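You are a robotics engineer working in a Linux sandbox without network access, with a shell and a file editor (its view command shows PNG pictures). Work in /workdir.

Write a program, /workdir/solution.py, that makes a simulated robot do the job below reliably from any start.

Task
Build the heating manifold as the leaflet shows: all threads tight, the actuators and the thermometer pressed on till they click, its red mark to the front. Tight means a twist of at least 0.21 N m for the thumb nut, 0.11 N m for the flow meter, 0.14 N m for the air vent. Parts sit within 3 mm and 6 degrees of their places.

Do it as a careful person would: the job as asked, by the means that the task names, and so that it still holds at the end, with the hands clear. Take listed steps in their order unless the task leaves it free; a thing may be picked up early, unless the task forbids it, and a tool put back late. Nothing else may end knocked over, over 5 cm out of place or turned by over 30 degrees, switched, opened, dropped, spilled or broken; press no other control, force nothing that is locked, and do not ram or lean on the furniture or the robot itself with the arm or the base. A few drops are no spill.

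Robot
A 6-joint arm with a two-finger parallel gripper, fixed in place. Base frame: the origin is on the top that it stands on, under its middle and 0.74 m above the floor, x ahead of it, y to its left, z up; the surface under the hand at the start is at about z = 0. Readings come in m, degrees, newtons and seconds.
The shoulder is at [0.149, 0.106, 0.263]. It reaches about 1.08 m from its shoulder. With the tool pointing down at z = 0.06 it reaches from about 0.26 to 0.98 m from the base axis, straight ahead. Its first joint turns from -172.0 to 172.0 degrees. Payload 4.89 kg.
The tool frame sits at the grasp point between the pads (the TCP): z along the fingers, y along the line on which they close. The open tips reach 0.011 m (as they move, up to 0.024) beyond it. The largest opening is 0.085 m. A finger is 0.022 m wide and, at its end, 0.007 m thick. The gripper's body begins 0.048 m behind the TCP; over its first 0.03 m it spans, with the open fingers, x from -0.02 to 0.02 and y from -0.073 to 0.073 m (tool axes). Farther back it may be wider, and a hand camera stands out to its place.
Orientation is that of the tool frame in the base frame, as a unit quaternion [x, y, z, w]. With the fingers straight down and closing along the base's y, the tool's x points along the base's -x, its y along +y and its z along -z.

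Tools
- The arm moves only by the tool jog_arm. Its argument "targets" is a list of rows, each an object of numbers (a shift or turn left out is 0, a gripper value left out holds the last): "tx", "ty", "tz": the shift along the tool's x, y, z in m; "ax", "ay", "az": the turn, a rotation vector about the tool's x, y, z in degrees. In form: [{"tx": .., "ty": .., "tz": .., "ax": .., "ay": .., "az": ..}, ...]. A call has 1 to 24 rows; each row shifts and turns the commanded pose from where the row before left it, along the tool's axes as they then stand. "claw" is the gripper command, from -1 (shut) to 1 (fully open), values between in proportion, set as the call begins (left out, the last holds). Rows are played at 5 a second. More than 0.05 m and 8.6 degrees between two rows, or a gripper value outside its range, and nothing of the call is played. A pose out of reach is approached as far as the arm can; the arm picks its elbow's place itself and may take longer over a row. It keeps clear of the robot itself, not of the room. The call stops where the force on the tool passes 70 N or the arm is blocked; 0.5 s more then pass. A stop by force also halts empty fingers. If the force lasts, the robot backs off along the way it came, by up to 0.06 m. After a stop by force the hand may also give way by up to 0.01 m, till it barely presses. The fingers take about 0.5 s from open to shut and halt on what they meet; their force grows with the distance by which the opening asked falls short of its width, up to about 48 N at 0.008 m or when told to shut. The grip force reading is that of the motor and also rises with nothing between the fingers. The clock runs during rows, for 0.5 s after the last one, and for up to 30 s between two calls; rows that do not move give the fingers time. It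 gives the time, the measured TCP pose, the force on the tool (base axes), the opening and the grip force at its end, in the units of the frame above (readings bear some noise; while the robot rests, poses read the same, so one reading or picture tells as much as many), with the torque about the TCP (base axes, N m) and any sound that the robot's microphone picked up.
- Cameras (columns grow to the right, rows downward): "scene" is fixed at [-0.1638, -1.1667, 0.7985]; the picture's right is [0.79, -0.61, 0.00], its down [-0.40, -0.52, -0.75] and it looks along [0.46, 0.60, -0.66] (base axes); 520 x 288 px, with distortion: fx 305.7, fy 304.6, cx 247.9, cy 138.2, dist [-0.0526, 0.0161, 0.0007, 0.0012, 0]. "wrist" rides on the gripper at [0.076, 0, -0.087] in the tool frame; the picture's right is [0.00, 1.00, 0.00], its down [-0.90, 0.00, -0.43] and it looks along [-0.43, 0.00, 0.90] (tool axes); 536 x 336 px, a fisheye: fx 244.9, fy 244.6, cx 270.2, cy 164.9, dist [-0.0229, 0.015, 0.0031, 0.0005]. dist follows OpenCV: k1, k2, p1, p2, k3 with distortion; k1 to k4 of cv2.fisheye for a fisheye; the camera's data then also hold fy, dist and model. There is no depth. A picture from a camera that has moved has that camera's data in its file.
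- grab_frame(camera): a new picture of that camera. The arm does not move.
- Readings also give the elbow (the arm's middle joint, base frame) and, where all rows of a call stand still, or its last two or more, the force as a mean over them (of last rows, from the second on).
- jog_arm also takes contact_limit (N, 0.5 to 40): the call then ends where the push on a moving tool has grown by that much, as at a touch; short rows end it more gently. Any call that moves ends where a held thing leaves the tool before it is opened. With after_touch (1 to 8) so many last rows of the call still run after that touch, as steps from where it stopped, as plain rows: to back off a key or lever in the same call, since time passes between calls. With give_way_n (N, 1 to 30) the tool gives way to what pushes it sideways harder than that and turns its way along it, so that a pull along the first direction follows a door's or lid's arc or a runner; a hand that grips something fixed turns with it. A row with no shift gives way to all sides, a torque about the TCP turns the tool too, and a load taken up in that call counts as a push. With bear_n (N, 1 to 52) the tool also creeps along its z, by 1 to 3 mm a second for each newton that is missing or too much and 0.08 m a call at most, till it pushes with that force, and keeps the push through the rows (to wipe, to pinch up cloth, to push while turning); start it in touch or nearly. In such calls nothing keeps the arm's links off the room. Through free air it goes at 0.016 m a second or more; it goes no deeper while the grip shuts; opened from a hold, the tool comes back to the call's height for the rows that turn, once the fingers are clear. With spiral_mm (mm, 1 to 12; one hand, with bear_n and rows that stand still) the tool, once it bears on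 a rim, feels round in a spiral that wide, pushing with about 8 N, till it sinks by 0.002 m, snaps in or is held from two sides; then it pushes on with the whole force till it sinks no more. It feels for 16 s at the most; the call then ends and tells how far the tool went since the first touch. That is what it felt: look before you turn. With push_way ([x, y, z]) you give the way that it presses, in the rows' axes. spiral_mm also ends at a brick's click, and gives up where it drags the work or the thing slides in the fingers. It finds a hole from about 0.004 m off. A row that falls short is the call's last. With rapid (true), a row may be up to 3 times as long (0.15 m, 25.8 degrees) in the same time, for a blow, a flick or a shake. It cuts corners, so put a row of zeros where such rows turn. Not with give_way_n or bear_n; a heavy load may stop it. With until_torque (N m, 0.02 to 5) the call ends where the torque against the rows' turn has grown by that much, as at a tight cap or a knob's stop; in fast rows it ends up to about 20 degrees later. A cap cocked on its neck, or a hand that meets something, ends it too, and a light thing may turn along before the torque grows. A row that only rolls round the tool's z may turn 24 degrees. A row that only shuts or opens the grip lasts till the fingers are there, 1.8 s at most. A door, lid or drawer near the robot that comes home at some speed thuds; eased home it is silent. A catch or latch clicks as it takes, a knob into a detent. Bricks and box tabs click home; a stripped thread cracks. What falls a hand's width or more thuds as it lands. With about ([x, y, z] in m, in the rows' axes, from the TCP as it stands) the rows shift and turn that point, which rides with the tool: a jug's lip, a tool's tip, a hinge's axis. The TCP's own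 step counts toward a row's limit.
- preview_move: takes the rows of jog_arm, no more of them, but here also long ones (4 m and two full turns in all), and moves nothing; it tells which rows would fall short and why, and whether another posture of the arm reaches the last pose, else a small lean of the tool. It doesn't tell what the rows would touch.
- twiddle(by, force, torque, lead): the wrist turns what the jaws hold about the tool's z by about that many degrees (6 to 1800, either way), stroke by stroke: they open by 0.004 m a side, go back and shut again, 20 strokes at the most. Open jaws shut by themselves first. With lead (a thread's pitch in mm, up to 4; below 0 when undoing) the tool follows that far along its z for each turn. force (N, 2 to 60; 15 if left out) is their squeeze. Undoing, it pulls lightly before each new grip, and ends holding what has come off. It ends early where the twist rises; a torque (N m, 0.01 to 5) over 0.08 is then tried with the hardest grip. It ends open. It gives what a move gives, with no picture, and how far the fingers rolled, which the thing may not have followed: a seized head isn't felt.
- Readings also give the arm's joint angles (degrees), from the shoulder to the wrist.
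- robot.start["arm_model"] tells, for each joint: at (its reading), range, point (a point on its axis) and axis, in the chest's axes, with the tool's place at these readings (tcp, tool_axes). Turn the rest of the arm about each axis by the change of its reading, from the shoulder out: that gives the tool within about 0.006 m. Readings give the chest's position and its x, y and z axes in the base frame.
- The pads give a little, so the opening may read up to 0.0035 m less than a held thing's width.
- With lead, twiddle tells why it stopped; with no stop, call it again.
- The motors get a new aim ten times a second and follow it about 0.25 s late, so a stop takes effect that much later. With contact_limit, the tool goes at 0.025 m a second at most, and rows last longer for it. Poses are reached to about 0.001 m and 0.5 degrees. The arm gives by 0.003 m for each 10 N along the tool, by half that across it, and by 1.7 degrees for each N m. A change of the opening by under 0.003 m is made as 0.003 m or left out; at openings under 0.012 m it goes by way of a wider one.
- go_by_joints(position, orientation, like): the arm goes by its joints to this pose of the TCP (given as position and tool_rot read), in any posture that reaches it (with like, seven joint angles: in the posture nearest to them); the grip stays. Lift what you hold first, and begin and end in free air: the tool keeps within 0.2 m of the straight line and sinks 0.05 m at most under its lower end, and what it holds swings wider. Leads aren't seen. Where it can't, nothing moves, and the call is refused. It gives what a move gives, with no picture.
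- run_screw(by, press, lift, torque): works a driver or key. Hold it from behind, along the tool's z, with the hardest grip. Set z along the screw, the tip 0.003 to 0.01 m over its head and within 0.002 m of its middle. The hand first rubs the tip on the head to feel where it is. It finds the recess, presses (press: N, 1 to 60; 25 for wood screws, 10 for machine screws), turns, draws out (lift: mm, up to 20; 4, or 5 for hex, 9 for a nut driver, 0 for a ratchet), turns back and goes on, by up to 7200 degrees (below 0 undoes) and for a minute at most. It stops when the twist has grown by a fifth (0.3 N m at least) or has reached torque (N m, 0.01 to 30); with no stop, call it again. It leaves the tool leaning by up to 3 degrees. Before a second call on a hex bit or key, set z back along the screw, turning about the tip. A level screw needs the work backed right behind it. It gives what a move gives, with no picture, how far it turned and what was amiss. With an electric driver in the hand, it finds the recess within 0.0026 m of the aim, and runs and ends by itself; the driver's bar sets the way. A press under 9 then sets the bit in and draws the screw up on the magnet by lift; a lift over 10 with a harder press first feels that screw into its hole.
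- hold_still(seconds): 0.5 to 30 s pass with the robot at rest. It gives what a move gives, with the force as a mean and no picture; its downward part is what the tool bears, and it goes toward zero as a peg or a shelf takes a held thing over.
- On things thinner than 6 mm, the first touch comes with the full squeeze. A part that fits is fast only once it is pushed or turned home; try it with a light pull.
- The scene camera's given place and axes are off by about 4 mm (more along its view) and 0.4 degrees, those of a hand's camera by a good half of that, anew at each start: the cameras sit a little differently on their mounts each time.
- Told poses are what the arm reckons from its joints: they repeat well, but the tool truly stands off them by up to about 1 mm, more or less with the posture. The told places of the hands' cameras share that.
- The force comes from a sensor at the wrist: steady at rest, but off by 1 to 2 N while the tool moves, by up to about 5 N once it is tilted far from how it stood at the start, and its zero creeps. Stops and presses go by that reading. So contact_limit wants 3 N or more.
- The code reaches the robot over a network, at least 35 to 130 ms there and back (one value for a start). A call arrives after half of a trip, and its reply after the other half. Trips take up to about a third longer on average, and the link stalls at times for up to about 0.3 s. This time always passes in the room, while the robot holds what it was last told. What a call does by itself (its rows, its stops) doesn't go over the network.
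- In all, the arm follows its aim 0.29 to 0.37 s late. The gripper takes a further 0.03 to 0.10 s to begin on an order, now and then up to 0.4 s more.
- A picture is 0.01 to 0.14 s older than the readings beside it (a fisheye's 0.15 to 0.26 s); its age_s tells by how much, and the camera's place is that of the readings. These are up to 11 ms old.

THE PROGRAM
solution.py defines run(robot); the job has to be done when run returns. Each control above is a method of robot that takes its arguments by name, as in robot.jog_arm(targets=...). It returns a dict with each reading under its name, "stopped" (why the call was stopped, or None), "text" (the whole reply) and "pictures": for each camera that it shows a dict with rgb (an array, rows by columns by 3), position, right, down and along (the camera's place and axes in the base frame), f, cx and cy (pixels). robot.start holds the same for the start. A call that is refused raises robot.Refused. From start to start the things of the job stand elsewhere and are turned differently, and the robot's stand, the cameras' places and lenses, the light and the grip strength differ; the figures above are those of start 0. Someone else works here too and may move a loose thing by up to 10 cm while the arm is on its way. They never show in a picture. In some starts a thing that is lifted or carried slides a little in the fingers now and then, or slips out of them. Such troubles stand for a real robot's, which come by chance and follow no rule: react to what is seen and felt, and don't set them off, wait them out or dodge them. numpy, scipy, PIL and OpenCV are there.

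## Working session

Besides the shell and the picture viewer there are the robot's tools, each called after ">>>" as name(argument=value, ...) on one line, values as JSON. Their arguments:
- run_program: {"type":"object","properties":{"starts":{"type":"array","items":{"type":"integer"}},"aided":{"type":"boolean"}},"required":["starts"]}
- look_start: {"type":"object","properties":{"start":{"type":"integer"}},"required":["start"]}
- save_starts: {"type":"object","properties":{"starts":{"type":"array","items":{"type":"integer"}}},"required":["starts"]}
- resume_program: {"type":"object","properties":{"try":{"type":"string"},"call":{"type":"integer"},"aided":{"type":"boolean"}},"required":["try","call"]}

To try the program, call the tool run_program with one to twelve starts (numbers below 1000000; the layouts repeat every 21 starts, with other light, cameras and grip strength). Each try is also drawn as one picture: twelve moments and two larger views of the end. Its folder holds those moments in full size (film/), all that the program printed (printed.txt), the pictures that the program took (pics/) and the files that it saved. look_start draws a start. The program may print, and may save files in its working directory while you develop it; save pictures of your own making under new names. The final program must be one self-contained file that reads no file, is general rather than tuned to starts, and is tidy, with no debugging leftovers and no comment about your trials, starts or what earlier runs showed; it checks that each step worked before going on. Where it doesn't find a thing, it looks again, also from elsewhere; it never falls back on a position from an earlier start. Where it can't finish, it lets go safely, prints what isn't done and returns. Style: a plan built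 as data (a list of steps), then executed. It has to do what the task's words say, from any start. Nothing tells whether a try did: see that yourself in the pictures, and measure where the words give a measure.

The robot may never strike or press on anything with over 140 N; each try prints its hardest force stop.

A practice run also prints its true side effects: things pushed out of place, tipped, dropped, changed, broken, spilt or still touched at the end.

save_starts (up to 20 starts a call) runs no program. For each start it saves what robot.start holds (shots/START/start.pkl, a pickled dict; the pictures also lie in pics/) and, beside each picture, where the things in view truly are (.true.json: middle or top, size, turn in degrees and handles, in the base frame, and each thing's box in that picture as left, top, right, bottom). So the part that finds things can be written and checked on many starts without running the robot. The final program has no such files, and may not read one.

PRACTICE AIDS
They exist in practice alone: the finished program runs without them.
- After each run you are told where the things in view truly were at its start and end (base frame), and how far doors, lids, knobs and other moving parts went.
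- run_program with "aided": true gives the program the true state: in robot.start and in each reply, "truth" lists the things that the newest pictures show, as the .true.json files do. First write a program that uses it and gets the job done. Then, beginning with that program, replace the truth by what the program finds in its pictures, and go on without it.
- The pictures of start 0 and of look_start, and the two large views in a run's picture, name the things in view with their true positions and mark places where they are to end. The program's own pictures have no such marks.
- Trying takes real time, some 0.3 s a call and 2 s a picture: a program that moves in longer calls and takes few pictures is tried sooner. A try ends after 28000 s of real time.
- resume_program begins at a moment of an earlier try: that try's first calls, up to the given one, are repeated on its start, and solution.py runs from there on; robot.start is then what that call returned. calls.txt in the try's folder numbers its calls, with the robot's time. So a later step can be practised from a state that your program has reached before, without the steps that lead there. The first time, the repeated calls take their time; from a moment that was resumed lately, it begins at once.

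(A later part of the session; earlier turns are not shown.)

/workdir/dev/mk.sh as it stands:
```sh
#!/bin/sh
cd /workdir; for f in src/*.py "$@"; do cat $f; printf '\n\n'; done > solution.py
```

```bash
cd /workdir && cat src/40_arm.py src/50_planning.py
```

```text
# ---------------------------------------------------------------- the arm

SHOULDER = np.array([60.0, 0.0, 263.0])
SIDE_STEP, WRIST_STEP, HAND_LENGTH = 134.0, 100.0, 242.0
SPAN = (168.0, 806.0)
MAX_ROLL = 160.0
PATIENCE = 3600.0


class Posture:
    """How the arm stands when its TCP is at p and the fingers point along way."""

    def __init__(self, p, way):
        wrist = p - HAND_LENGTH * way - SHOULDER
        first = math.atan2(wrist[1], wrist[0]) - math.asin(min(1.0, SIDE_STEP / math.hypot(wrist[0], wrist[1])))
        out, left = np.array([math.cos(first), math.sin(first), 0]), np.array([-math.sin(first), math.cos(first), 0])
        step = unit(np.array([-way[2] * left[1], way[2] * left[0], way[0] * left[1] - way[1] * left[0]]))
        joint = wrist - WRIST_STEP * step
        self.zero_roll = -step
        self.links = SHOULDER + np.array([wrist, (wrist + joint) / 2, joint, joint - left * SIDE_STEP / 2, joint - left * SIDE_STEP])
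        from_pole, span = math.degrees(first) + 103 + 0.02 * max(0, wrist @ out - 300), math.hypot(joint @ out, joint[2])
        self.possible = from_pole > 0 and joint @ out > 60 and SPAN[0] < span < SPAN[1]
        self.strain = 3 * max(0, 8 - from_pole) + 0.3 * max(0, SPAN[0] + 25 - span, span + 25 - SPAN[1])


def roll_of(T):
    """The last joint's angle at a tool pose."""
    zero = Posture(T[:3, 3], T[:3, 2]).zero_roll
    return math.degrees(math.atan2(-zero @ T[:3, 1], zero @ T[:3, 0]))


def rolled(p, way, roll):
    """The tool pose at p that points along way with the last joint at roll."""
    x = turn(way * roll) @ Posture(p, way).zero_roll
    return pose(p, np.array([x, np.cross(way, x), way]).T)


def in_reach(T):
    return Posture(T[:3, 3], T[:3, 2]).possible


def strain(T):
    """A cost for poses near the arm's limits."""
    return Posture(T[:3, 3], T[:3, 2]).strain


def alike(A, B, distance, angle):
    return np.linalg.norm((A - B)[:3, 3]) < distance and np.linalg.norm(turn_of(A[:3, :3].T @ B[:3, :3])) < angle


def reachable(T):
    return in_reach(T) and abs(roll_of(T)) <= MAX_ROLL


def between(A, B, shares):
    """Poses on the straight line from A to B; the last joint turns the way that keeps it in its range."""
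    first, last, tilt = roll_of(A), roll_of(B), turn_of(swing(A[:3, 2], B[:3, 2]))
    return [rolled(A[:3, 3] + s * (B - A)[:3, 3], turn(s * tilt) @ A[:3, 2], first + s * (last - first)) for s in shares]


def glide(A, B, step=46.0, bend=8.0):
    """Poses that lead from A to B by no more than a step and a bend at a time."""
    count = max(1, math.ceil(np.linalg.norm(B[:3, 3] - A[:3, 3]) / step))
    while True:
        poses = between(A, B, np.linspace(0, 1, count + 1))
        most = max(np.linalg.norm(turn_of(a[:3, :3].T @ b[:3, :3])) for a, b in zip(poses, poses[1:]))
        if most <= bend:
            return poses[1:]
        count = math.ceil(count * most / bend)


def rows_through(start, poses):
    steps = [inverse(a) @ b for a, b in zip([start] + poses, poses)]
    return [dict(zip(("tx", "ty", "tz", "ax", "ay", "az"), np.round(np.r_[step[:3, 3] / 1000, turn_of(step[:3, :3])], 7).tolist()))
            for step in steps]


class Setback(Exception):
    """Something did not go as planned; the step may be tried anew."""


class NoWay(Setback):
    """The arm can't get to a pose."""


class Bumped(Setback):
    """The arm met something on its way."""


class Missed(Setback):
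    """A part could not be taken."""


class Jammed(Setback):
    """A part does not go down onto its seat."""


class Loose(Setback):
    """A part on its seat could not be made fast."""


class OutOfTime(Exception):
    """The job has taken far longer than it should."""


class Arm:
    """The robot's controls in mm and degrees, with the commanded pose kept track of."""

    def __init__(self, robot):
        self.robot = robot
        self.mount, self.gains = np.eye(4), np.ones(3)
        self.sounds, self.deadline = "", robot.start["clock"] + PATIENCE
        self._note(robot.start)
        self.aim = self.T

    def _note(self, reply):
        self.reply = reply
        self.T = pose(np.array(reply["position"]) * 1000, Rotation.from_quat(reply["tool_rot"]).as_matrix())
        self.opening, self.squeeze = reply["opening"] * 1000, reply["grip_force"]
        self.force = np.array(reply.get("mean force", reply["force"]), float)
        self.sounds += str(reply.get("heard", ""))
        if reply["clock"] > self.deadline:
            self.deadline = math.inf
            raise OutOfTime("the time is up")
        return reply

    def twiddle(self, **arguments):
        reply = self._note(self.robot.twiddle(**arguments))
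        self.aim = self.T
        return reply

    def can_follow(self, poses):
        some = [poses[k] for k in np.unique(np.linspace(0, len(poses) - 1, 24).round().astype(int))]
        return "fall short" not in self.robot.preview_move(targets=rows_through(self.aim, some))["text"]

    def jog(self, poses, opening=None, **options):
        """Plays a row for each pose. Returns why it stopped early, or None."""
        if opening is not None:
            options["claw"] = float(np.clip(opening / 42.5 - 1, -1, 1))
        for first in range(0, len(poses), 24):
            some = poses[first:first + 24]
            reply = self._note(self.robot.jog_arm(targets=rows_through(self.aim, some), **options))
            stopped = reply["stopped"] or ("out of reach" if "out of reach" in reply["text"] else None)
            self.aim = self.T if stopped or "bear_n" in options else some[-1]
            if stopped and "left the tool" in stopped:
                raise Setback("it slipped out of the fingers")
            if stopped:
                return stopped

    def follow(self, poses, opening=None, rest=1):
        stopped = self.jog(poses + [poses[-1]] * rest, opening)
        if stopped:
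            raise Bumped("the arm " + stopped)

    def steer(self, T):
        """Goes to T from where the tool really stands."""
        self.aim = self.T
        self.follow(glide(self.aim, T, step=15))

    def withdraw(self, T):
        """Goes straight to T; after a push, that takes a second go."""
        self.follow(glide(self.aim, T, step=15))
        if np.linalg.norm((self.T - T)[:3, 3]) > 2:
            self.steer(T)

    def feel_to(self, T, step=2.5, limit=5):
        """Moves to T till there is a touch, and tells whether there was one."""
        return bool(self.jog(glide(self.aim, T, step, 3) + [T], contact_limit=limit))

    def back_off(self, by):
        """Rises at least that far from where the tool stands."""
        self.aim, goal = self.T, self.T[2, 3] + by
        for _ in range(3):
            if self.T[2, 3] < goal:
                self.follow([shifted(self.aim, Z * (goal + 0.4 - self.T[2, 3]))])

    def advance(self, goal, way, free, beyond=0.0, point=(0, 0, 0)):
        """Feels its way along a line to goal and beyond. Returns how far short of goal it ends.

        Up to free mm before goal, it pauses to steer a point of the tool onto its line."""
        for left in free + np.array([6.5, 3.5, 1.5, 0]):
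            self.aim = self.T
            touched = self.feel_to(shifted(goal, -way * left), 5)
            if touched or np.linalg.norm(np.cross(apply(goal, point) - apply(self.T, point), way)) < 0.35:
                break
        if not touched:
            self.feel_to(shifted(self.aim, way * ((goal - self.T)[:3, 3] @ way + beyond)))
        return (goal - self.T)[:3, 3] @ way

    def roll_to(self, roll):
        """Turns the last joint alone."""
        by = roll - roll_of(self.aim)
        self.follow([self.aim @ flat(0, 0, 0, by * s) for s in np.linspace(0, 1, math.ceil(abs(by) / 23.5) + 2)[1:]])

    def swing_to(self, angle):
        """Turns the first joint alone."""
        by = angle - self.reply["joint angles"][0]
        self.follow([flat(*SHOULDER, by * s) @ pose(-SHOULDER) @ self.aim for s in np.linspace(0, 1, math.ceil(abs(by) / 2.5) + 2)[1:]], rest=0)

    def press(self, force, **options):
        """Pushes straight down with a force."""
        return self.jog([self.aim] * 5, bear_n=force, push_way=(-self.aim[2, :3]).tolist(), **options)

    def feel_round(self, width):
        """Feels for a hole in a spiral, and tells whether the held part is in one."""
        return "sank" in (self.press(10, spiral_mm=width) or "")

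    def claw(self, opening):
        self.jog([self.aim] * 2, opening)

    def grips(self):
        return self.squeeze > 8

    def holds(self, width):
        return self.grips() and -4.5 < self.opening - width < 2.5

    def look(self):
        return View(self.robot.grab_frame(camera="wrist")["pictures"]["wrist"], self.mount, self.gains, self.T, self.opening)
# ---------------------------------------------------------------- planning moves and grasps

CAMERA, SIGHT = np.array([76.0, 0, -87]), unit(np.array([-0.36, 0, 0.93]))
STAND_OFF = 45.0
REGRASP = 60.0
SKIRT = np.array([125.0, 175.0])
Grip = namedtuple("Grip", "tool width lean cost")
Grasp = namedtuple("Grasp", "tool lifted opening grip use")


@functools.lru_cache(None)
def hand_points(opening):
    solids = hand_solids(opening)
    fingers = [solid for solid in solids if solid.high[2] > -30]
    return skin_of(fingers, 5), skin_of([solid for solid in solids if solid not in fingers], 14)


class Body:
    """The hand at some opening with the wrist behind it, and the points of what it holds."""

    def __init__(self, opening, load=None):
        self.fingers, self.rest = hand_points(round(opening))
        self.load = load

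    def lowest(self, T):
        return min(apply(T, points)[:, 2].min() for points in (self.fingers, self.rest, self.load) if points is not None)

    def clearance(self, T, crowd, enough):
        groups = [(apply(T, self.fingers), 0), (apply(T, self.rest), 2), (Posture(T[:3, 3], T[:3, 2]).links, 60)]
        for points, margin in groups + ([] if self.load is None else [(apply(T, self.load), 0)]):
            enough = crowd.clearance(points, enough + margin) - margin
        return enough


def raised(T, height):
    """T lifted to a height, and moved toward or away from the robot as far as its reach demands."""
    T = shifted(T, Z * max(0, height - T[2, 3]))
    out = unit((T[:3, 3] - SHOULDER) * (1, 1, 0))
    for by in sorted(range(-200, 101, 10), key=abs):
        if in_reach(shifted(T, out * by)):
            return shifted(T, out * by)
    return T


def lengths_along(points):
    return np.cumsum(np.linalg.norm(np.diff(points, axis=0), axis=1))


def skirting(plate, start, goal):
    """Tool poses that lead from start to goal around the manifold, so that nothing is carried over the well between its bars."""
    def outside(p):
        return np.where(np.arange(2) == np.argmin(SKIRT - np.abs(p)), np.copysign(np.maximum(SKIRT, np.abs(p)), p), p)

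    def crosses(p, q):
        near, far = slab(p, q - p, 1 - SKIRT, SKIRT - 1)
        return max(near.max(), 0) < min(far.min(), 1)

    a, b = apply(inverse(plate), [start[:3, 3], goal[:3, 3]])[:, :2]
    corners = SKIRT * [(1, 1), (1, -1), (-1, -1), (-1, 1)]
    ways = ([outside(a), *some, outside(b)] for count in range(3) for some in itertools.permutations(corners, count))
    way = min((way for way in ways if not any(map(crosses, way, way[1:]))), key=lambda way: lengths_along(way)[-1])
    lengths = lengths_along([a, *way, b])
    return [rolled(apply(plate, (*p, T[2, 3])), T[:3, 2], roll_of(T)) for p, T in zip(way, between(start, goal, lengths / max(lengths[-1], 1)))]


def directly(start, goal):
    return []


def by_way_of(point, start, goal):
    return [rolled(point + Z * min(start[2, 3], goal[2, 3]), -Z, (roll_of(start) + roll_of(goal)) / 2)]


def routes(start, goal, body, crowd, detours, margin, headroom, pace):
    """Clear ways from start to goal, the lowest first: up, across and slowly down.

    Each of detours gives the poses to pass through between two raised ones."""
    def clear(a, b, need):
        return all(in_reach(T) and body.clearance(T, crowd, need + 0.1) > need for T in glide(a, b, 18, 12)[::-1])

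    leaving, arriving = (min(body.clearance(T, crowd, margin + 1) - 1, margin) for T in (start, goal))
    if np.linalg.norm((goal - start)[:2, 3]) < 40 and clear(start, goal, min(leaving, arriving)):
        yield glide(start, goal, 22)
    least = max(T[2, 3] - body.lowest(T) for T in (start, goal)) + headroom
    for detour, height in itertools.product(detours, least + np.array([0, 25, 50, 75, 100, 130, 170, 220])):
        tops = [raised(start, height), raised(goal, height)]
        tops[1:1] = detour(*tops)
        if (all(body.clearance(T, crowd, margin + 0.1) > margin for T in tops) and all(clear(a, b, margin) for a, b in zip(tops, tops[1:]))
                and clear(start, tops[0], min(leaving, 2)) and clear(tops[-1], goal, min(arriving, 2))):
            corners = [start] + tops + [goal]
            legs = [glide(a, b, 22 if b is goal else pace) + [b] for a, b in zip(corners, corners[1:]) if not np.allclose(a, b, atol=0.01)]
            yield sum(legs, [])[:-1] or [goal]


def vantages(point, distance, bearing, plumb, crowd, screens):
    """Clear tool poses that have the camera look at a point past some screens, best first.

    bearing is the side the camera should be on, and plumb how much it matters that it looks straight down."""
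    out, poses, costs = unit((point - SHOULDER) * (1, 1, 0)), [], []
    for lean, side, off, back in itertools.product((0, 15, -15, 30, -30, 45), (0, 25), range(-180, 180, 30), (0, 50, 110)):
        R = swing(-Z, turn(np.cross(out, Z) * lean + out * side) @ -Z) @ turn(Z * (bearing + off)) @ np.diag([1.0, -1, -1])
        poses.append(pose(point - R @ (CAMERA + (distance + back) * SIGHT), R))
        costs.append(abs(lean) + side + 0.4 * abs(off) + plumb * angle_between(R @ SIGHT, -Z) + back)
    hidden = first_hit(screens, point + 8 * Z, -np.array(poses)[:, :3, :3] @ SIGHT, -4.0)[1] >= 0
    ranked = [poses[k] for k in np.argsort(costs + 1000 * hidden, kind="stable")]
    return (T for T in ranked if reachable(T) and Body(60).clearance(T, crowd, 21) > 20)


@functools.lru_cache(None)
def grips_of(kind):
    """The ways to hold a part: tool poses in its frame, leaning from its axis about the line that the fingers close on."""
    width, low, high = kind.hold
    grips = []
    for lean, rise, side in itertools.product((0, 6, 12, 20, 30, 40, 50, 60, 75, 90, 105, 120, 135, 150, 180), (0, 1.5, 3, 4.5, 5.5), (-1, 1)):
        sin, cos = math.sin(math.radians(lean)), math.cos(math.radians(lean))
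        way, up = np.array([sin, 0, -cos]), np.array([cos, 0, sin])
        from_corner = 11 if kind.long else np.clip(0.4 * (high - low) / max(sin, 0.01), 4, 11)
        unheld = rise + from_corner * sin
        if lean <= 60:
            tip = Z * (low + unheld) + (11 - from_corner) * up + X * 10 * sin * kind.long
        elif lean >= 120:
            tip = Z * (high - unheld) - (11 - from_corner) * up
        else:
            tip, unheld = Z * (low + high) / 2 + way * (6 - rise), 0
        from_below = kind is STRAP and lean in (120, 180) and rise < 2
        if (from_below or lean <= 40 and high - low - rise >= 4 + 2 * sin) if kind.long else high - low - unheld >= 3:
            R = np.array([np.cross(side * Y, way), side * Y, way]).T
            x, y, z = ((kind.skin - tip) @ R).T
            widest = np.ptp(y[(np.abs(x) < 11) & (z < 0.5)])
            across = widest if widest > width + 2 else width  # the pads may meet a flange
            grips.append(Grip(pose(tip - way * tip_reach(across), R), across, lean, lean + 4 * rise + (15 if side > 0 and lean else 0)))
    if kind in BARS:
        upside_down = pose(Z * BAR_HEIGHT, turn(X * 180))
        grips += [grip._replace(tool=upside_down @ grip.tool, cost=grip.cost + 150) for grip in grips]
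    if kind is STRAP:  # to be turned over, it is held by one end
        grips = [grip._replace(tool=shifted(grip.tool, X * off), cost=grip.cost + abs(off) / 2)
                 for grip in grips for off in ((-52,) if grip.lean == 120 else (0, -12, 12, -28, 28, -45, 45))]
    else:  # lying down, it may be taken end to end; a bar from an outlet to the port over it
        for off, side, past in itertools.product((-25, 25) if kind.long else (0,), (-1, 1), (4, -2)):
            way, zs = Y if kind.long else X, kind.skin[np.abs(kind.skin[:, 0] - off) < 22, 2]
            tip = np.array([off, 0, (zs.min() + zs.max()) / 2]) + way * past
            tool = pose(tip - way * tip_reach(np.ptp(zs)), np.array([np.cross(side * Z, way), side * Z, way]).T)
            grips.append(Grip(tool, np.ptp(zs), 90, 125 - past))
    return grips


def spins(step):
    return [flat(0, 0, 0, angle) for angle in range(0, 360, step or 15)]


def plan_grasp(thing, bench, now, cost_of_use, instead_of=None, step=15):
    """The best way to take a part, or None; holds are tried step degrees apart around it.

    cost_of_use(grip) tells what it costs to go on with a hold (None: it can't be used)."""
    around = Crowd(bench.crowd(without=[thing, instead_of], floor=False).solids + placed([TABLE, BOARD], shifted(bench.kit, -Z)))
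    everything = Crowd(around.solids + placed(thing.kind.solids, thing.T))
    options, uses, best = [], {}, (np.inf, None)
    for (k, grip), spin in itertools.product(enumerate(grips_of(thing.kind)), spins(180 if thing.kind.long else step)):
        T = thing.T @ spin @ grip.tool
        if T[2, 2] < -0.45:
            key = len(options) if thing.kind.symmetry else k
            options.append((grip.cost + 0.4 * angle_between(T[:3, 2], -Z), T, grip._replace(tool=spin @ grip.tool), key))
    for cost, T, grip, key in sorted(options, key=lambda option: option[0]):
        if cost >= best[0]:
            break
        approach = [T @ pose(-Z * back) for back in (0, 12, 28, STAND_OFF)]
        if uses.get(key, 0) is None or not (reachable(T) and bench.allows(approach[-1])):
            continue
        cost += 0.02 * abs(roll_of(T) - roll_of(now)) + strain(T) + 8 * (not alike(approach[-1], now, 10, 20))
        room = Body(grip.width).clearance(T, around, 8) if cost < best[0] else 0
        for gap in (7, 4, 2.5) if room > 0.7 else ():
            space = min(Body(grip.width + 2 * gap).clearance(P, everything, 6) for P in approach)
            if space > 1.5:
                lifted = shifted(T, Z * 20)
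                if not reachable(lifted) or Body(grip.width).clearance(lifted, around, 2) < 1.5:
                    lifted, cost = approach[-1], cost + 40
                if key not in uses:
                    uses[key] = cost_of_use(grip)
                if uses[key] is not None:
                    total = cost + uses[key] + 3 * (7 - gap) + 4 * max(0, min(gap, 5) - space) + 40 * (gap < 4) + 60 * (room < 1.5)
                    best = min(best, (total, Grasp(T, lifted, grip.width + 2 * gap, grip, uses[key])), key=lambda pair: pair[0])
                break
    return best[1]


def plan_placing(thing, in_hand, width, places, lift, bench, roll):
    """The cost and the tool pose for bringing a held part straight down from lift to the best of some places, or (None, None)."""
    options, best, crowd = [], (np.inf, None), bench.crowd(without=[thing])
    for place in places:
        T = place @ inverse(in_hand)
        if T[2, 2] < -0.45 and bench.allows(T) and reachable(shifted(T, Z * lift)):
            options.append((0.03 * abs(roll_of(T) - roll) + strain(T), T))
    for cost, T in sorted(options, key=lambda option: option[0]):
        if cost >= best[0]:
            break
        space = 6
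        for height in np.linspace(0, lift, math.ceil(lift / 15) + 1):
            if space > 1.5:
                space = Body(width + 8).clearance(shifted(T, Z * height), crowd, space)
        if space > 1.5:
            best = min(best, (cost + 3 * (6 - space), T), key=lambda pair: pair[0])
    return best if best[1] is not None else (None, None)


def rests_for(kind, tool, width):
    """How a part may be put down with a hold, as pairs of a cost and its rotation, the best first."""
    way, rests = tool[:3, 2], []
    axis = X if kind in BARS else unit(np.cross(way, Z)) if abs(way[2]) < 0.99 else tool[:3, 1]
    for tilt in kind.rests:
        for R in (turn(axis * side * tilt) for side in (-1, 1)[:1 + bool(tilt)]):
            if (R @ way)[2] < -0.47 and Body(width + 8).lowest(pose(R=R) @ tool) > np.min(kind.skin @ R[2]) + (-10 if kind in BARS else 1.5):
                rests.append((REGRASP + tilt + 0.3 * angle_between(R @ way, -Z), R))
    return sorted(rests, key=lambda pair: pair[0])


def plan_resting(thing, in_hand, width, bench, now, cost_of_use):
    """Tool poses for putting a held part down where it can be taken with a better hold."""
    kind, others = thing.kind, bench.crowd(without=[thing], floor=False)
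    spots = bench.free_berths(others) if kind in BARS else bench.free_spots(kind.radius, others)[:40:2]
    for (cost, R), (k, spot) in itertools.product(rests_for(kind, inverse(in_hand), width), enumerate(spots)):
        nearby = [[spot @ spin @ pose(Y * off - R @ kind.middle, R) for off in (0, -5, 5, -10, 10)] for spin in spins(180 if kind in BARS else 30)]
        places = [min((bench.resting(kind, T) for T in some), key=lambda T: round(T[2, 3])) for some in nearby]
        T = plan_placing(thing, in_hand, width, places, 30, bench, wrap(roll_of(now) + 100 * k))[1]
        if T is None or strain(T):
            continue
        if R[2, 2] < 0.1:
            grasp = plan_grasp(Thing(kind, T @ in_hand), bench, T, cost_of_use, thing)
            if grasp is None or grasp.use >= REGRASP + 90:
                continue
        yield T
```

```bash
cd /workdir && cat src/60_job.py
```

```text
# ---------------------------------------------------------------- the job

LOOKOUTS = ((450, -300, 480), (300, -550, 480), (550, 50, 480), (400, 350, 480))
SURVEYS = ((90, ((0, 420), (0, 220), (-150, -20), (-150, -300), (70, -300))),
           (180, ((100, -450), (-200, -450), (-280, -150), (0, -120), (-250, 250), (100, 400))))
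HOVER = 18.0
ATTEMPTS = 10


class Job:
    def __init__(self, robot):
        self.arm, self.bench = Arm(robot), None
        self.held, self.in_hand, self.width = None, None, None
        self.setbacks, self.before = Counter(), []

    # ---- getting about and looking around

    def travel(self, goal, opening=None):
        arm, bench = self.arm, self.bench
        body = Body(max(arm.opening, opening or 0), apply(self.in_hand, self.held.kind.skin[::3]) if self.held else None)
        crowd, headroom = bench.crowd(without=[self.held]), 70 + 60 * self.setbacks[Bumped]
        detours = [directly, functools.partial(by_way_of, apply(bench.kit, -40 * X))]
        if self.held and self.held.kind not in BARS:
            detours.insert(0, functools.partial(skirting, bench.plate.T))
        ways = (itertools.islice(routes(arm.aim, goal, body, crowd, detours, margin, headroom, 30 if self.held else 46), 0, None, 3) for margin in (15, 5))
        try:
            for poses in itertools.chain.from_iterable(ways):
                if arm.can_follow(poses):
                    return arm.follow(poses, opening)
            raise NoWay("there is no clear way")
        except (NoWay, Bumped):
            bench.barred.append(goal)
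            raise

    def look_at(self, point, distance, bearing, plumb=1):
        """A view of a point in a list, which is empty if the camera can't get there."""
        crowd, screens = self.bench.crowd(without=[self.held]), self.bench.supports.solids
        for T in itertools.islice(vantages(point, distance, bearing, plumb, crowd, screens), 4):
            with contextlib.suppress(NoWay):
                self.travel(T, None if self.held else 0)
                return [self.arm.look()]
        return []

    def look_around(self, point, distance):
        bearing = heading(self.arm.aim[:3, 0])
        return self.look_at(point, distance, bearing) + self.look_at(point, distance, bearing + 100)

    def find_kit(self):
        """Finds the plate from high up and measures it from close by. Returns the close views."""
        arm = self.arm
        arm.swing_to(max(arm.reply["joint angles"][0], -80))
        arm.follow(glide(arm.aim, raised(arm.aim, 400)), opening=0, rest=0)
        for lookout in LOOKOUTS:
            arm.follow(glide(arm.aim, rolled(np.array(lookout, float), -Z, 0)))
            rough = find_plate([arm.look()])
            if rough is None or not in_reach(rolled(apply(rough, Z * 340), -Z, 0)):
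                continue
            arm.follow(glide(arm.aim, rolled(apply(rough, Z * 340), -Z, -45)))
            kit = find_plate([arm.look()])
            if kit is not None and np.linalg.norm(kit[:3, 3] - rough[:3, 3]) < 40:
                break
        else:
            raise Setback("the base plate is nowhere to be seen")
        arm.follow(glide(arm.aim, rolled(apply(kit, Z * 150), -Z, -135)))
        views = [arm.look()]
        for roll in (-45, 45, 135):
            arm.roll_to(roll)
            views.append(arm.look())
        sighting = Sighting(views, PLATE, kit, Crowd(ROBOT_STAND), most=4)
        kit = max((sighting.fit(T, (8, 8, 0, 0, 0, 3), (10, 6, 3)) for T in both_ways(PLATE, [kit])), key=sighting.score)
        kit, arm.mount = calibrate(views, kit)
        arm.gains, self.bench = white_balance(views, kit), Bench(kit)
        for view in views:
            view.rebalance(arm.gains)
        return views

    def overview(self):
        return self.look_at(self.bench.plate.middle, 290, heading(self.bench.kit[:3, 0]), plumb=3)

    def changes(self):
        """The overview taken again, showing only what has changed since the last step was done."""
        for old in self.before:
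            with contextlib.suppress(NoWay):
                self.travel(old.tool, 0)
                self.arm.steer(old.tool)
                return [self.arm.look().without(old, 280)]
        return []

    def find_manifold(self):
        self.bench.relocate_manifold(self.look_at(self.bench.plate.middle, 330, heading(self.arm.aim[:3, 0])))

    def survey(self, wanted, views=()):
        """Looks over the table, and again from elsewhere, till the wanted parts are known."""
        bench = self.bench
        for bearing, spots in SURVEYS:
            bench.things = [thing for thing in bench.things if thing.seated or thing.kind not in wanted or thing.score > SURE]
            views = list(views) + sum((self.look_at(apply(bench.kit, (x, y, 20)), 330, heading(bench.kit[:3, 0]) + bearing) for x, y in spots), [])
            bench.search(views, wanted)
            if not bench.missing(wanted):
                return

    def find_again(self, step, thing, point):
        """Looks for a part where something has changed, around a point and on its seat. If it doesn't show, it counts as missing."""
        bench, stations, changes = self.bench, self.stations(step), self.changes()

        def on_seat():
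            if not bench.is_bare(thing, stations[0], changes) and bench.sits(thing, stations, views, LIKELY):
                bench.things.append(thing)
            return thing in bench.things

        def around():
            x, y = apply(inverse(bench.kit), spot)[:2]
            return bench.search(changes + views, {thing.kind: PARTS[thing.kind]}, ((x - 200, x + 200), (y - 200, y + 200)))

        first, second = (on_seat, around) if thing.seated else (around, on_seat)
        bench.things.remove(thing)
        for spot in bench.newcomer(thing.kind, changes) + [point]:
            views = self.look_around(spot, 200 + 90 * (thing.kind.long or spot is point))
            if first() or second():
                return

    # ---- taking and putting

    def placing(self, step, thing, in_hand, width, roll):
        """The cost and the tool pose for bringing a part to its halt with a given hold, or (None, None)."""
        if angle_between(in_hand[:3, 2], -Z) > step.kind.most_lean + (3 if self.held else 0):
            return None, None
        places = [shifted(self.seat(step), Z * step.halt) @ spin for spin in spins(step.kind.symmetry)]
        return plan_placing(thing, in_hand, width, places, step.entry - step.halt + HOVER, self.bench, -60 if isinstance(step.finish, Screw) else roll)

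    def cost_of_use(self, step, thing, grip):
        """What it takes to go on with a hold: setting the part in place, or else putting it down to take it anew."""
        cost = self.placing(step, thing, inverse(grip.tool), grip.width, 0)[0]
        return cost if cost is not None else next((cost for cost, _ in rests_for(thing.kind, grip.tool, grip.width)), None)

    def best_grasp(self, step, thing):
        plan = functools.partial(plan_grasp, thing, self.bench, self.arm.aim, functools.partial(self.cost_of_use, step, thing))
        return plan() or plan(step=4)

    def approach(self, step, thing):
        """Brings the open hand before a part and makes sure of how that lies. Returns the grasp, or None if there is none."""
        arm, bench, views = self.arm, self.bench, []
        for _ in range(8):
            grasp = self.best_grasp(step, thing)
            before = grasp and grasp.tool @ pose(-Z * STAND_OFF)
            if len(views) < 2 and (grasp is None or views and thing.tilt > 4):
                views += self.look_at(thing.middle, 175, heading(arm.aim[:3, 0]) + 100 * len(views))
            elif grasp is None:
                return None
            elif views and alike(arm.aim, before, 10, 20):
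                if not alike(arm.aim, before, 2, 2) or abs(arm.opening - grasp.opening) > 2:
                    arm.follow(glide(arm.aim, before), grasp.opening)
                return grasp
            else:
                with contextlib.suppress(NoWay):
                    self.travel(before, grasp.opening)
                    views.append(arm.look())
            if views and not bench.refresh(thing, views):
                views = self.look_around(thing.middle, 260)
                if not bench.refresh(thing, views):
                    self.find_again(step, thing, thing.middle)
                    raise Setback("it isn't where it was")
        return None

    def take(self, thing, grasp):
        arm, self.width = self.arm, grasp.grip.width
        tips = apply(grasp.tool, Body(self.width).fingers)
        low = np.min(tips[:, 2] - self.bench.supports.tops(tips, tips[:, 2].min() + 2)) < 4
        short = arm.advance(grasp.tool, grasp.tool[:3, 2], 8, 3 * low)
        if short < 3:
            if low or short > 1:  # the tips reach farther as they close
                arm.back_off(1)
            arm.claw(self.width - thing.kind.squeeze)
        else:
            self.bench.barred.append(grasp.tool @ pose(-Z * STAND_OFF))
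        if not arm.holds(self.width):
            arm.claw(grasp.opening)
            arm.withdraw(grasp.tool @ pose(-Z * STAND_OFF))
            raise Missed("the fingers missed it")
        self.held, self.in_hand = thing, pose((inverse(arm.T) @ grasp.tool)[:3, 3] * (1, 0, 1)) @ inverse(grasp.grip.tool)
        lift = (grasp.lifted - grasp.tool)[:3, 3]
        if thing.seated and arm.feel_to(shifted(arm.aim, lift), limit=12):
            self.let_go(30)
            raise Setback("it is stuck on its seat")
        elif not thing.seated:
            arm.follow([shifted(arm.aim, lift * share) for share in (0.2, 0.5, 1)], rest=0)
        thing.seated = False
        self.check_grip()

    def fetch(self, step):
        for thing in self.bench.loose(step.kind):
            grasp = self.approach(step, thing)
            if grasp is not None:
                return self.take(thing, grasp)
        self.bench.barred.clear()
        raise Missed("there is none that the hand can get at")

    def let_go(self, lift):
        """Opens the fingers and draws them up along the faces that they held."""
        here = self.arm.T
        self.held.T, self.held = here @ self.in_hand, None
        self.arm.claw(self.width + 8)
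        self.arm.withdraw(shifted(here, lift * unit(Z - here[2, 1] * here[:3, 1])))

    def put_down(self, step):
        """Puts the held part on a free place, as upright as may be."""
        thing = self.held
        places = plan_resting(thing, self.in_hand, self.width, self.bench, self.arm.aim, functools.partial(self.cost_of_use, step, thing))
        for T in itertools.islice(places, 4):
            with contextlib.suppress(NoWay):
                self.travel(shifted(T, Z * 20))
                self.check_grip()
                self.arm.feel_to(shifted(T, -Z * 12))
                self.let_go(30)
                if thing.tilt < 75 and 0 in thing.kind.rests and thing.kind not in BARS:
                    thing.T = self.bench.righted(thing.kind, thing.T)
                return
        raise Setback("there is no place to put it down")

    def check_grip(self):
        if not self.arm.grips():
            raise Setback("it slipped in the fingers")
        self.width = self.width if self.arm.holds(self.width) else self.arm.opening + 0.5

    def check_hold(self, view):
        """Corrects the part's pose in the hand from a picture."""
        self.check_grip()
        kind = self.held.kind
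        T = fit_held(view, kind, view.tool @ self.in_hand, tip_reach(self.width))
        T = toward_mark(view, T) if kind is THERMOMETER else T
        if T is None:
            raise Jammed("its mark doesn't show")
        self.held.T, self.in_hand = T, inverse(view.tool) @ T

    def insert(self, step):
        """Brings the held part over its seat and down to its halt. False if that can't be done with this hold."""
        arm, depth = self.arm, step.entry - step.halt
        for looks in range(4):
            goal = self.placing(step, self.held, self.in_hand, self.width, roll_of(arm.aim))[1]
            if goal is None:
                return False
            hover = shifted(goal, Z * (depth + HOVER))
            if looks and alike(arm.aim, hover, 3, 5):
                break
            self.travel(hover)
            view = arm.look()
            self.check_hold(view)
            if not self.bench.track_manifold(view, self.host(step), self.held) and not looks:
                self.find_manifold()
        short, entered = arm.advance(goal, -Z, depth + 3.5, 4, self.in_hand[:3, 3]), True
        if depth < 3:  # its height doesn't tell whether it is in the hole or on the rim
            entered = arm.feel_round(4)
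        elif short > 3.5:
            arm.feel_round(3)
            arm.feel_to(shifted(arm.aim, Z * (goal[2, 3] - 4 - arm.aim[2, 3])))
        self.check_grip()
        if not entered or arm.T[2, 3] - goal[2, 3] > 3.5:
            above = shifted(arm.T, Z * (hover[2, 3] - arm.T[2, 3]))
            if entered or not arm.feel_to(above, limit=20):  # a thread that has caught holds it back
                arm.withdraw(above)
                raise Jammed("it doesn't go in")
        self.held.T, self.held.seated = goal @ self.in_hand, True
        return True

    # ---- making fast

    def reach_down(self, point, opening, roll):
        """Comes straight down till the finger tips are at a point. Returns how far above it a touch stopped them."""
        goal = rolled(point + Z * tip_reach(opening), -Z, roll)
        self.travel(shifted(goal, Z * 35), opening)
        return self.arm.advance(goal, -Z, 14)

    def screw(self, step, thing):
        arm, (width, low, _) = self.arm, thing.kind.hold
        if self.held:
            tips = apply(inverse(self.in_hand), Z * tip_reach(self.width))
            if angle_between(self.in_hand[:3, 2], -Z) > 4 or np.linalg.norm(tips[:2]) > 2 or tips[2] > low + 3:
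                self.let_go(35)
        risen = np.clip((thing.T - self.seat(step))[2, 3], 0, step.halt)
        if not self.held and self.reach_down(apply(self.seat(step), Z * (risen + low + 1)), width + 10, -60) > 3:
            arm.withdraw(shifted(arm.T, Z * 35))
            raise Loose("the fingers met something")
        self.held = None
        for _ in range(math.ceil(step.halt / step.finish.lead / 2.5) + 1):
            text = arm.twiddle(by=900, force=15, torque=step.finish.torque, lead=step.finish.lead)["text"]
            if "stopped" in text:
                break
        arm.claw(width + 10)
        arm.withdraw(shifted(arm.T, Z * 50))
        if "rose to the torque" not in text:
            raise Loose("it doesn't come tight")

    def press(self, step, thing):
        arm = self.arm
        if self.held:
            arm.press(20)
            self.let_go(45)
        if "snap" not in arm.sounds:
            self.reach_down(apply(self.seat(step), Z * thing.kind.skin[:, 2].max()), 0, roll_of(arm.aim))
            above = shifted(arm.T, Z * 35)
            for force in step.finish.forces:
                if "snap" not in arm.sounds:
                    arm.press(force)
            arm.withdraw(above)
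        if "snap" not in arm.sounds:
            raise Loose("it doesn't click")

    def confirm(self, step, thing):
        """Makes sure by eye that a part is on its seat."""
        home = min((self.seat(step) @ spin for spin in spins(step.kind.symmetry)), key=lambda T: -T[:3, 0] @ thing.T[:3, 0])
        bench, point = self.bench, home[:3, 3]
        there = bench.sits(thing, [home], [self.arm.look()], LIKELY - 0.05) or bench.sits(thing, [home], self.look_around(point, 220), LIKELY - 0.1)
        changes = self.changes()
        if not there or bench.is_bare(thing, home, changes):
            thing.seated = True
            raise Loose("it isn't on its seat")
        thing.T, self.before = thing.T if step.kind.long else home, changes
        bench.mark_fitted(thing)

    # ---- the steps

    def host(self, step):
        return next(thing for thing in self.bench.built if thing.kind is step.host)

    def seat(self, step):
        return self.host(step).T @ step.seat

    def stations(self, step):
        """Poses of a part on its way from its halt to its seat."""
        return [shifted(self.seat(step), Z * height) for height in np.linspace(step.halt, 0, math.ceil(step.halt / 3) + 1)]

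    def attempt(self, step):
        """One go at a step. False if the part had to be put down first."""
        if not self.held and not self.bench.loose(step.kind):
            self.survey({step.kind: PARTS[step.kind]})
        thing = self.held or next(iter(self.bench.loose(step.kind)), None)
        if thing is None:
            raise Missed("it is nowhere to be seen")
        if not thing.seated or self.due(Loose) or step.kind is THERMOMETER and not self.setbacks[Loose]:
            if not self.held:
                self.fetch(step)
            thing = self.held
            if self.due(Jammed) or not self.insert(step):
                self.put_down(step)
                return False
        if isinstance(step.finish, Screw):
            self.screw(step, thing)
        elif isinstance(step.finish, Press):
            self.press(step, thing)
        elif self.held:
            self.let_go(step.entry + HOVER + 10)
        self.confirm(step, thing)
        return True

    def due(self, trouble):
        """Whether a trouble has come twice since it was last seen to, so that another way is called for."""
        twice = self.setbacks[trouble] >= 2
        if twice:
            del self.setbacks[trouble]
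        return twice

    def recover(self, step, setback):
        """Takes stock after a setback."""
        arm, bench = self.arm, self.bench
        if isinstance(setback, Bumped):
            arm.feel_to(shifted(arm.aim, Z * 50), step=5, limit=15)
            self.find_manifold()
        if self.held:
            arm.follow([arm.aim] * 3)
            if arm.grips():
                return self.check_grip()
            thing, self.held = self.held, None
            point = apply(arm.T @ self.in_hand, thing.kind.middle) * (1, 1, 0)
            arm.claw(self.width + 6)
            arm.withdraw(shifted(arm.T, Z * 25))
            self.find_again(step, thing, point)
        elif self.due(Missed):
            bench.things = [thing for thing in bench.things if thing.fitted or thing.seated]
            self.survey(PARTS)
        for thing in bench.loose(step.kind):
            if thing.seated and self.setbacks[Loose]:
                self.find_again(step, thing, thing.middle)

    def do(self, step):
        """Tries a step till it is done."""
        self.setbacks.clear()
        self.arm.sounds, self.bench.barred, upset = "", [], None
        for _ in range(ATTEMPTS):
            try:
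                if upset:
                    self.recover(step, upset)
                upset, self.before = None, self.before or self.overview()
                if self.attempt(step):
                    return
            except Setback as setback:
                print(f"{step.kind.name}: {setback}")
                self.setbacks[type(setback)] += 1
                upset = setback
            if self.setbacks[Bumped] > 2:
                break
        raise Setback(f"the {step.kind.name} could not be fitted")

    def stand_clear(self, step):
        """Sets down what is held and lifts the hand away."""
        arm = self.arm
        with contextlib.suppress(Setback):
            if self.held:
                self.put_down(step)
        with contextlib.suppress(Setback):
            if self.held:
                arm.feel_to(shifted(arm.aim, -Z * arm.aim[2, 3]), step=5)
                self.let_go(30)
        with contextlib.suppress(Setback):
            arm.follow(glide(arm.aim, shifted(arm.aim, Z * 40)))
            arm.follow(glide(arm.aim, raised(arm.aim, 260)))


def run(robot):
    job, left = Job(robot), list(PLAN)
    try:
        job.survey(PARTS, job.find_kit())
        while left:
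            job.do(left[0])
            left.pop(0)
    except (Setback, OutOfTime, robot.Refused) as trouble:
        print(f"Stopped: {trouble}. Not fitted:", ", ".join(step.kind.name for step in left))
    job.stand_clear(left[0] if left else None)
```

```bash
cd /workdir && export OMP_NUM_THREADS=1 OPENBLAS_NUM_THREADS=1 && dev/mk.sh dev/dbg.py dev/drop.py && python -c "import solution" && cd dev && (timeout 500 python mock.py 0.1 11 12 > /tmp/m1.txt 2>&1 & timeout 500 python mock.py 0.25 21 22 > /tmp/m2.txt 2>&1; wait); tail -5 /tmp/m1.txt /tmp/m2.txt; cd ..; head -c 300 solution.py; grep -c DROP solution.py
```

```text
"""Builds the heating manifold as its leaflet shows."""
import contextlib
import copy
import functools
import itertools
import math
from collections import Counter, namedtuple

import cv2
import numpy as np
from scipy.spatial.transform import Rotation



# -------------------------------------------9tail: option used in invalid context -- 5
```

```bash
cd /workdir && tail -n 6 /tmp/m1.txt; tail -n 8 /tmp/m2.txt
```

```text
11 ok 1 calls 419 t1339 cpu65 setbacks 7 
12 ok 7 calls 506 t1510 cpu45 setbacks 18 
21 ok 3 calls 5 t10 cpu0 setbacks 1 Stopped: the arm force. Not fitted: flow bar, return bar, cl
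22 ok 9 calls 451 t1695 cpu206 setbacks 25 Stopped: the flow meter could not be fitted. Not fitted: flo
```

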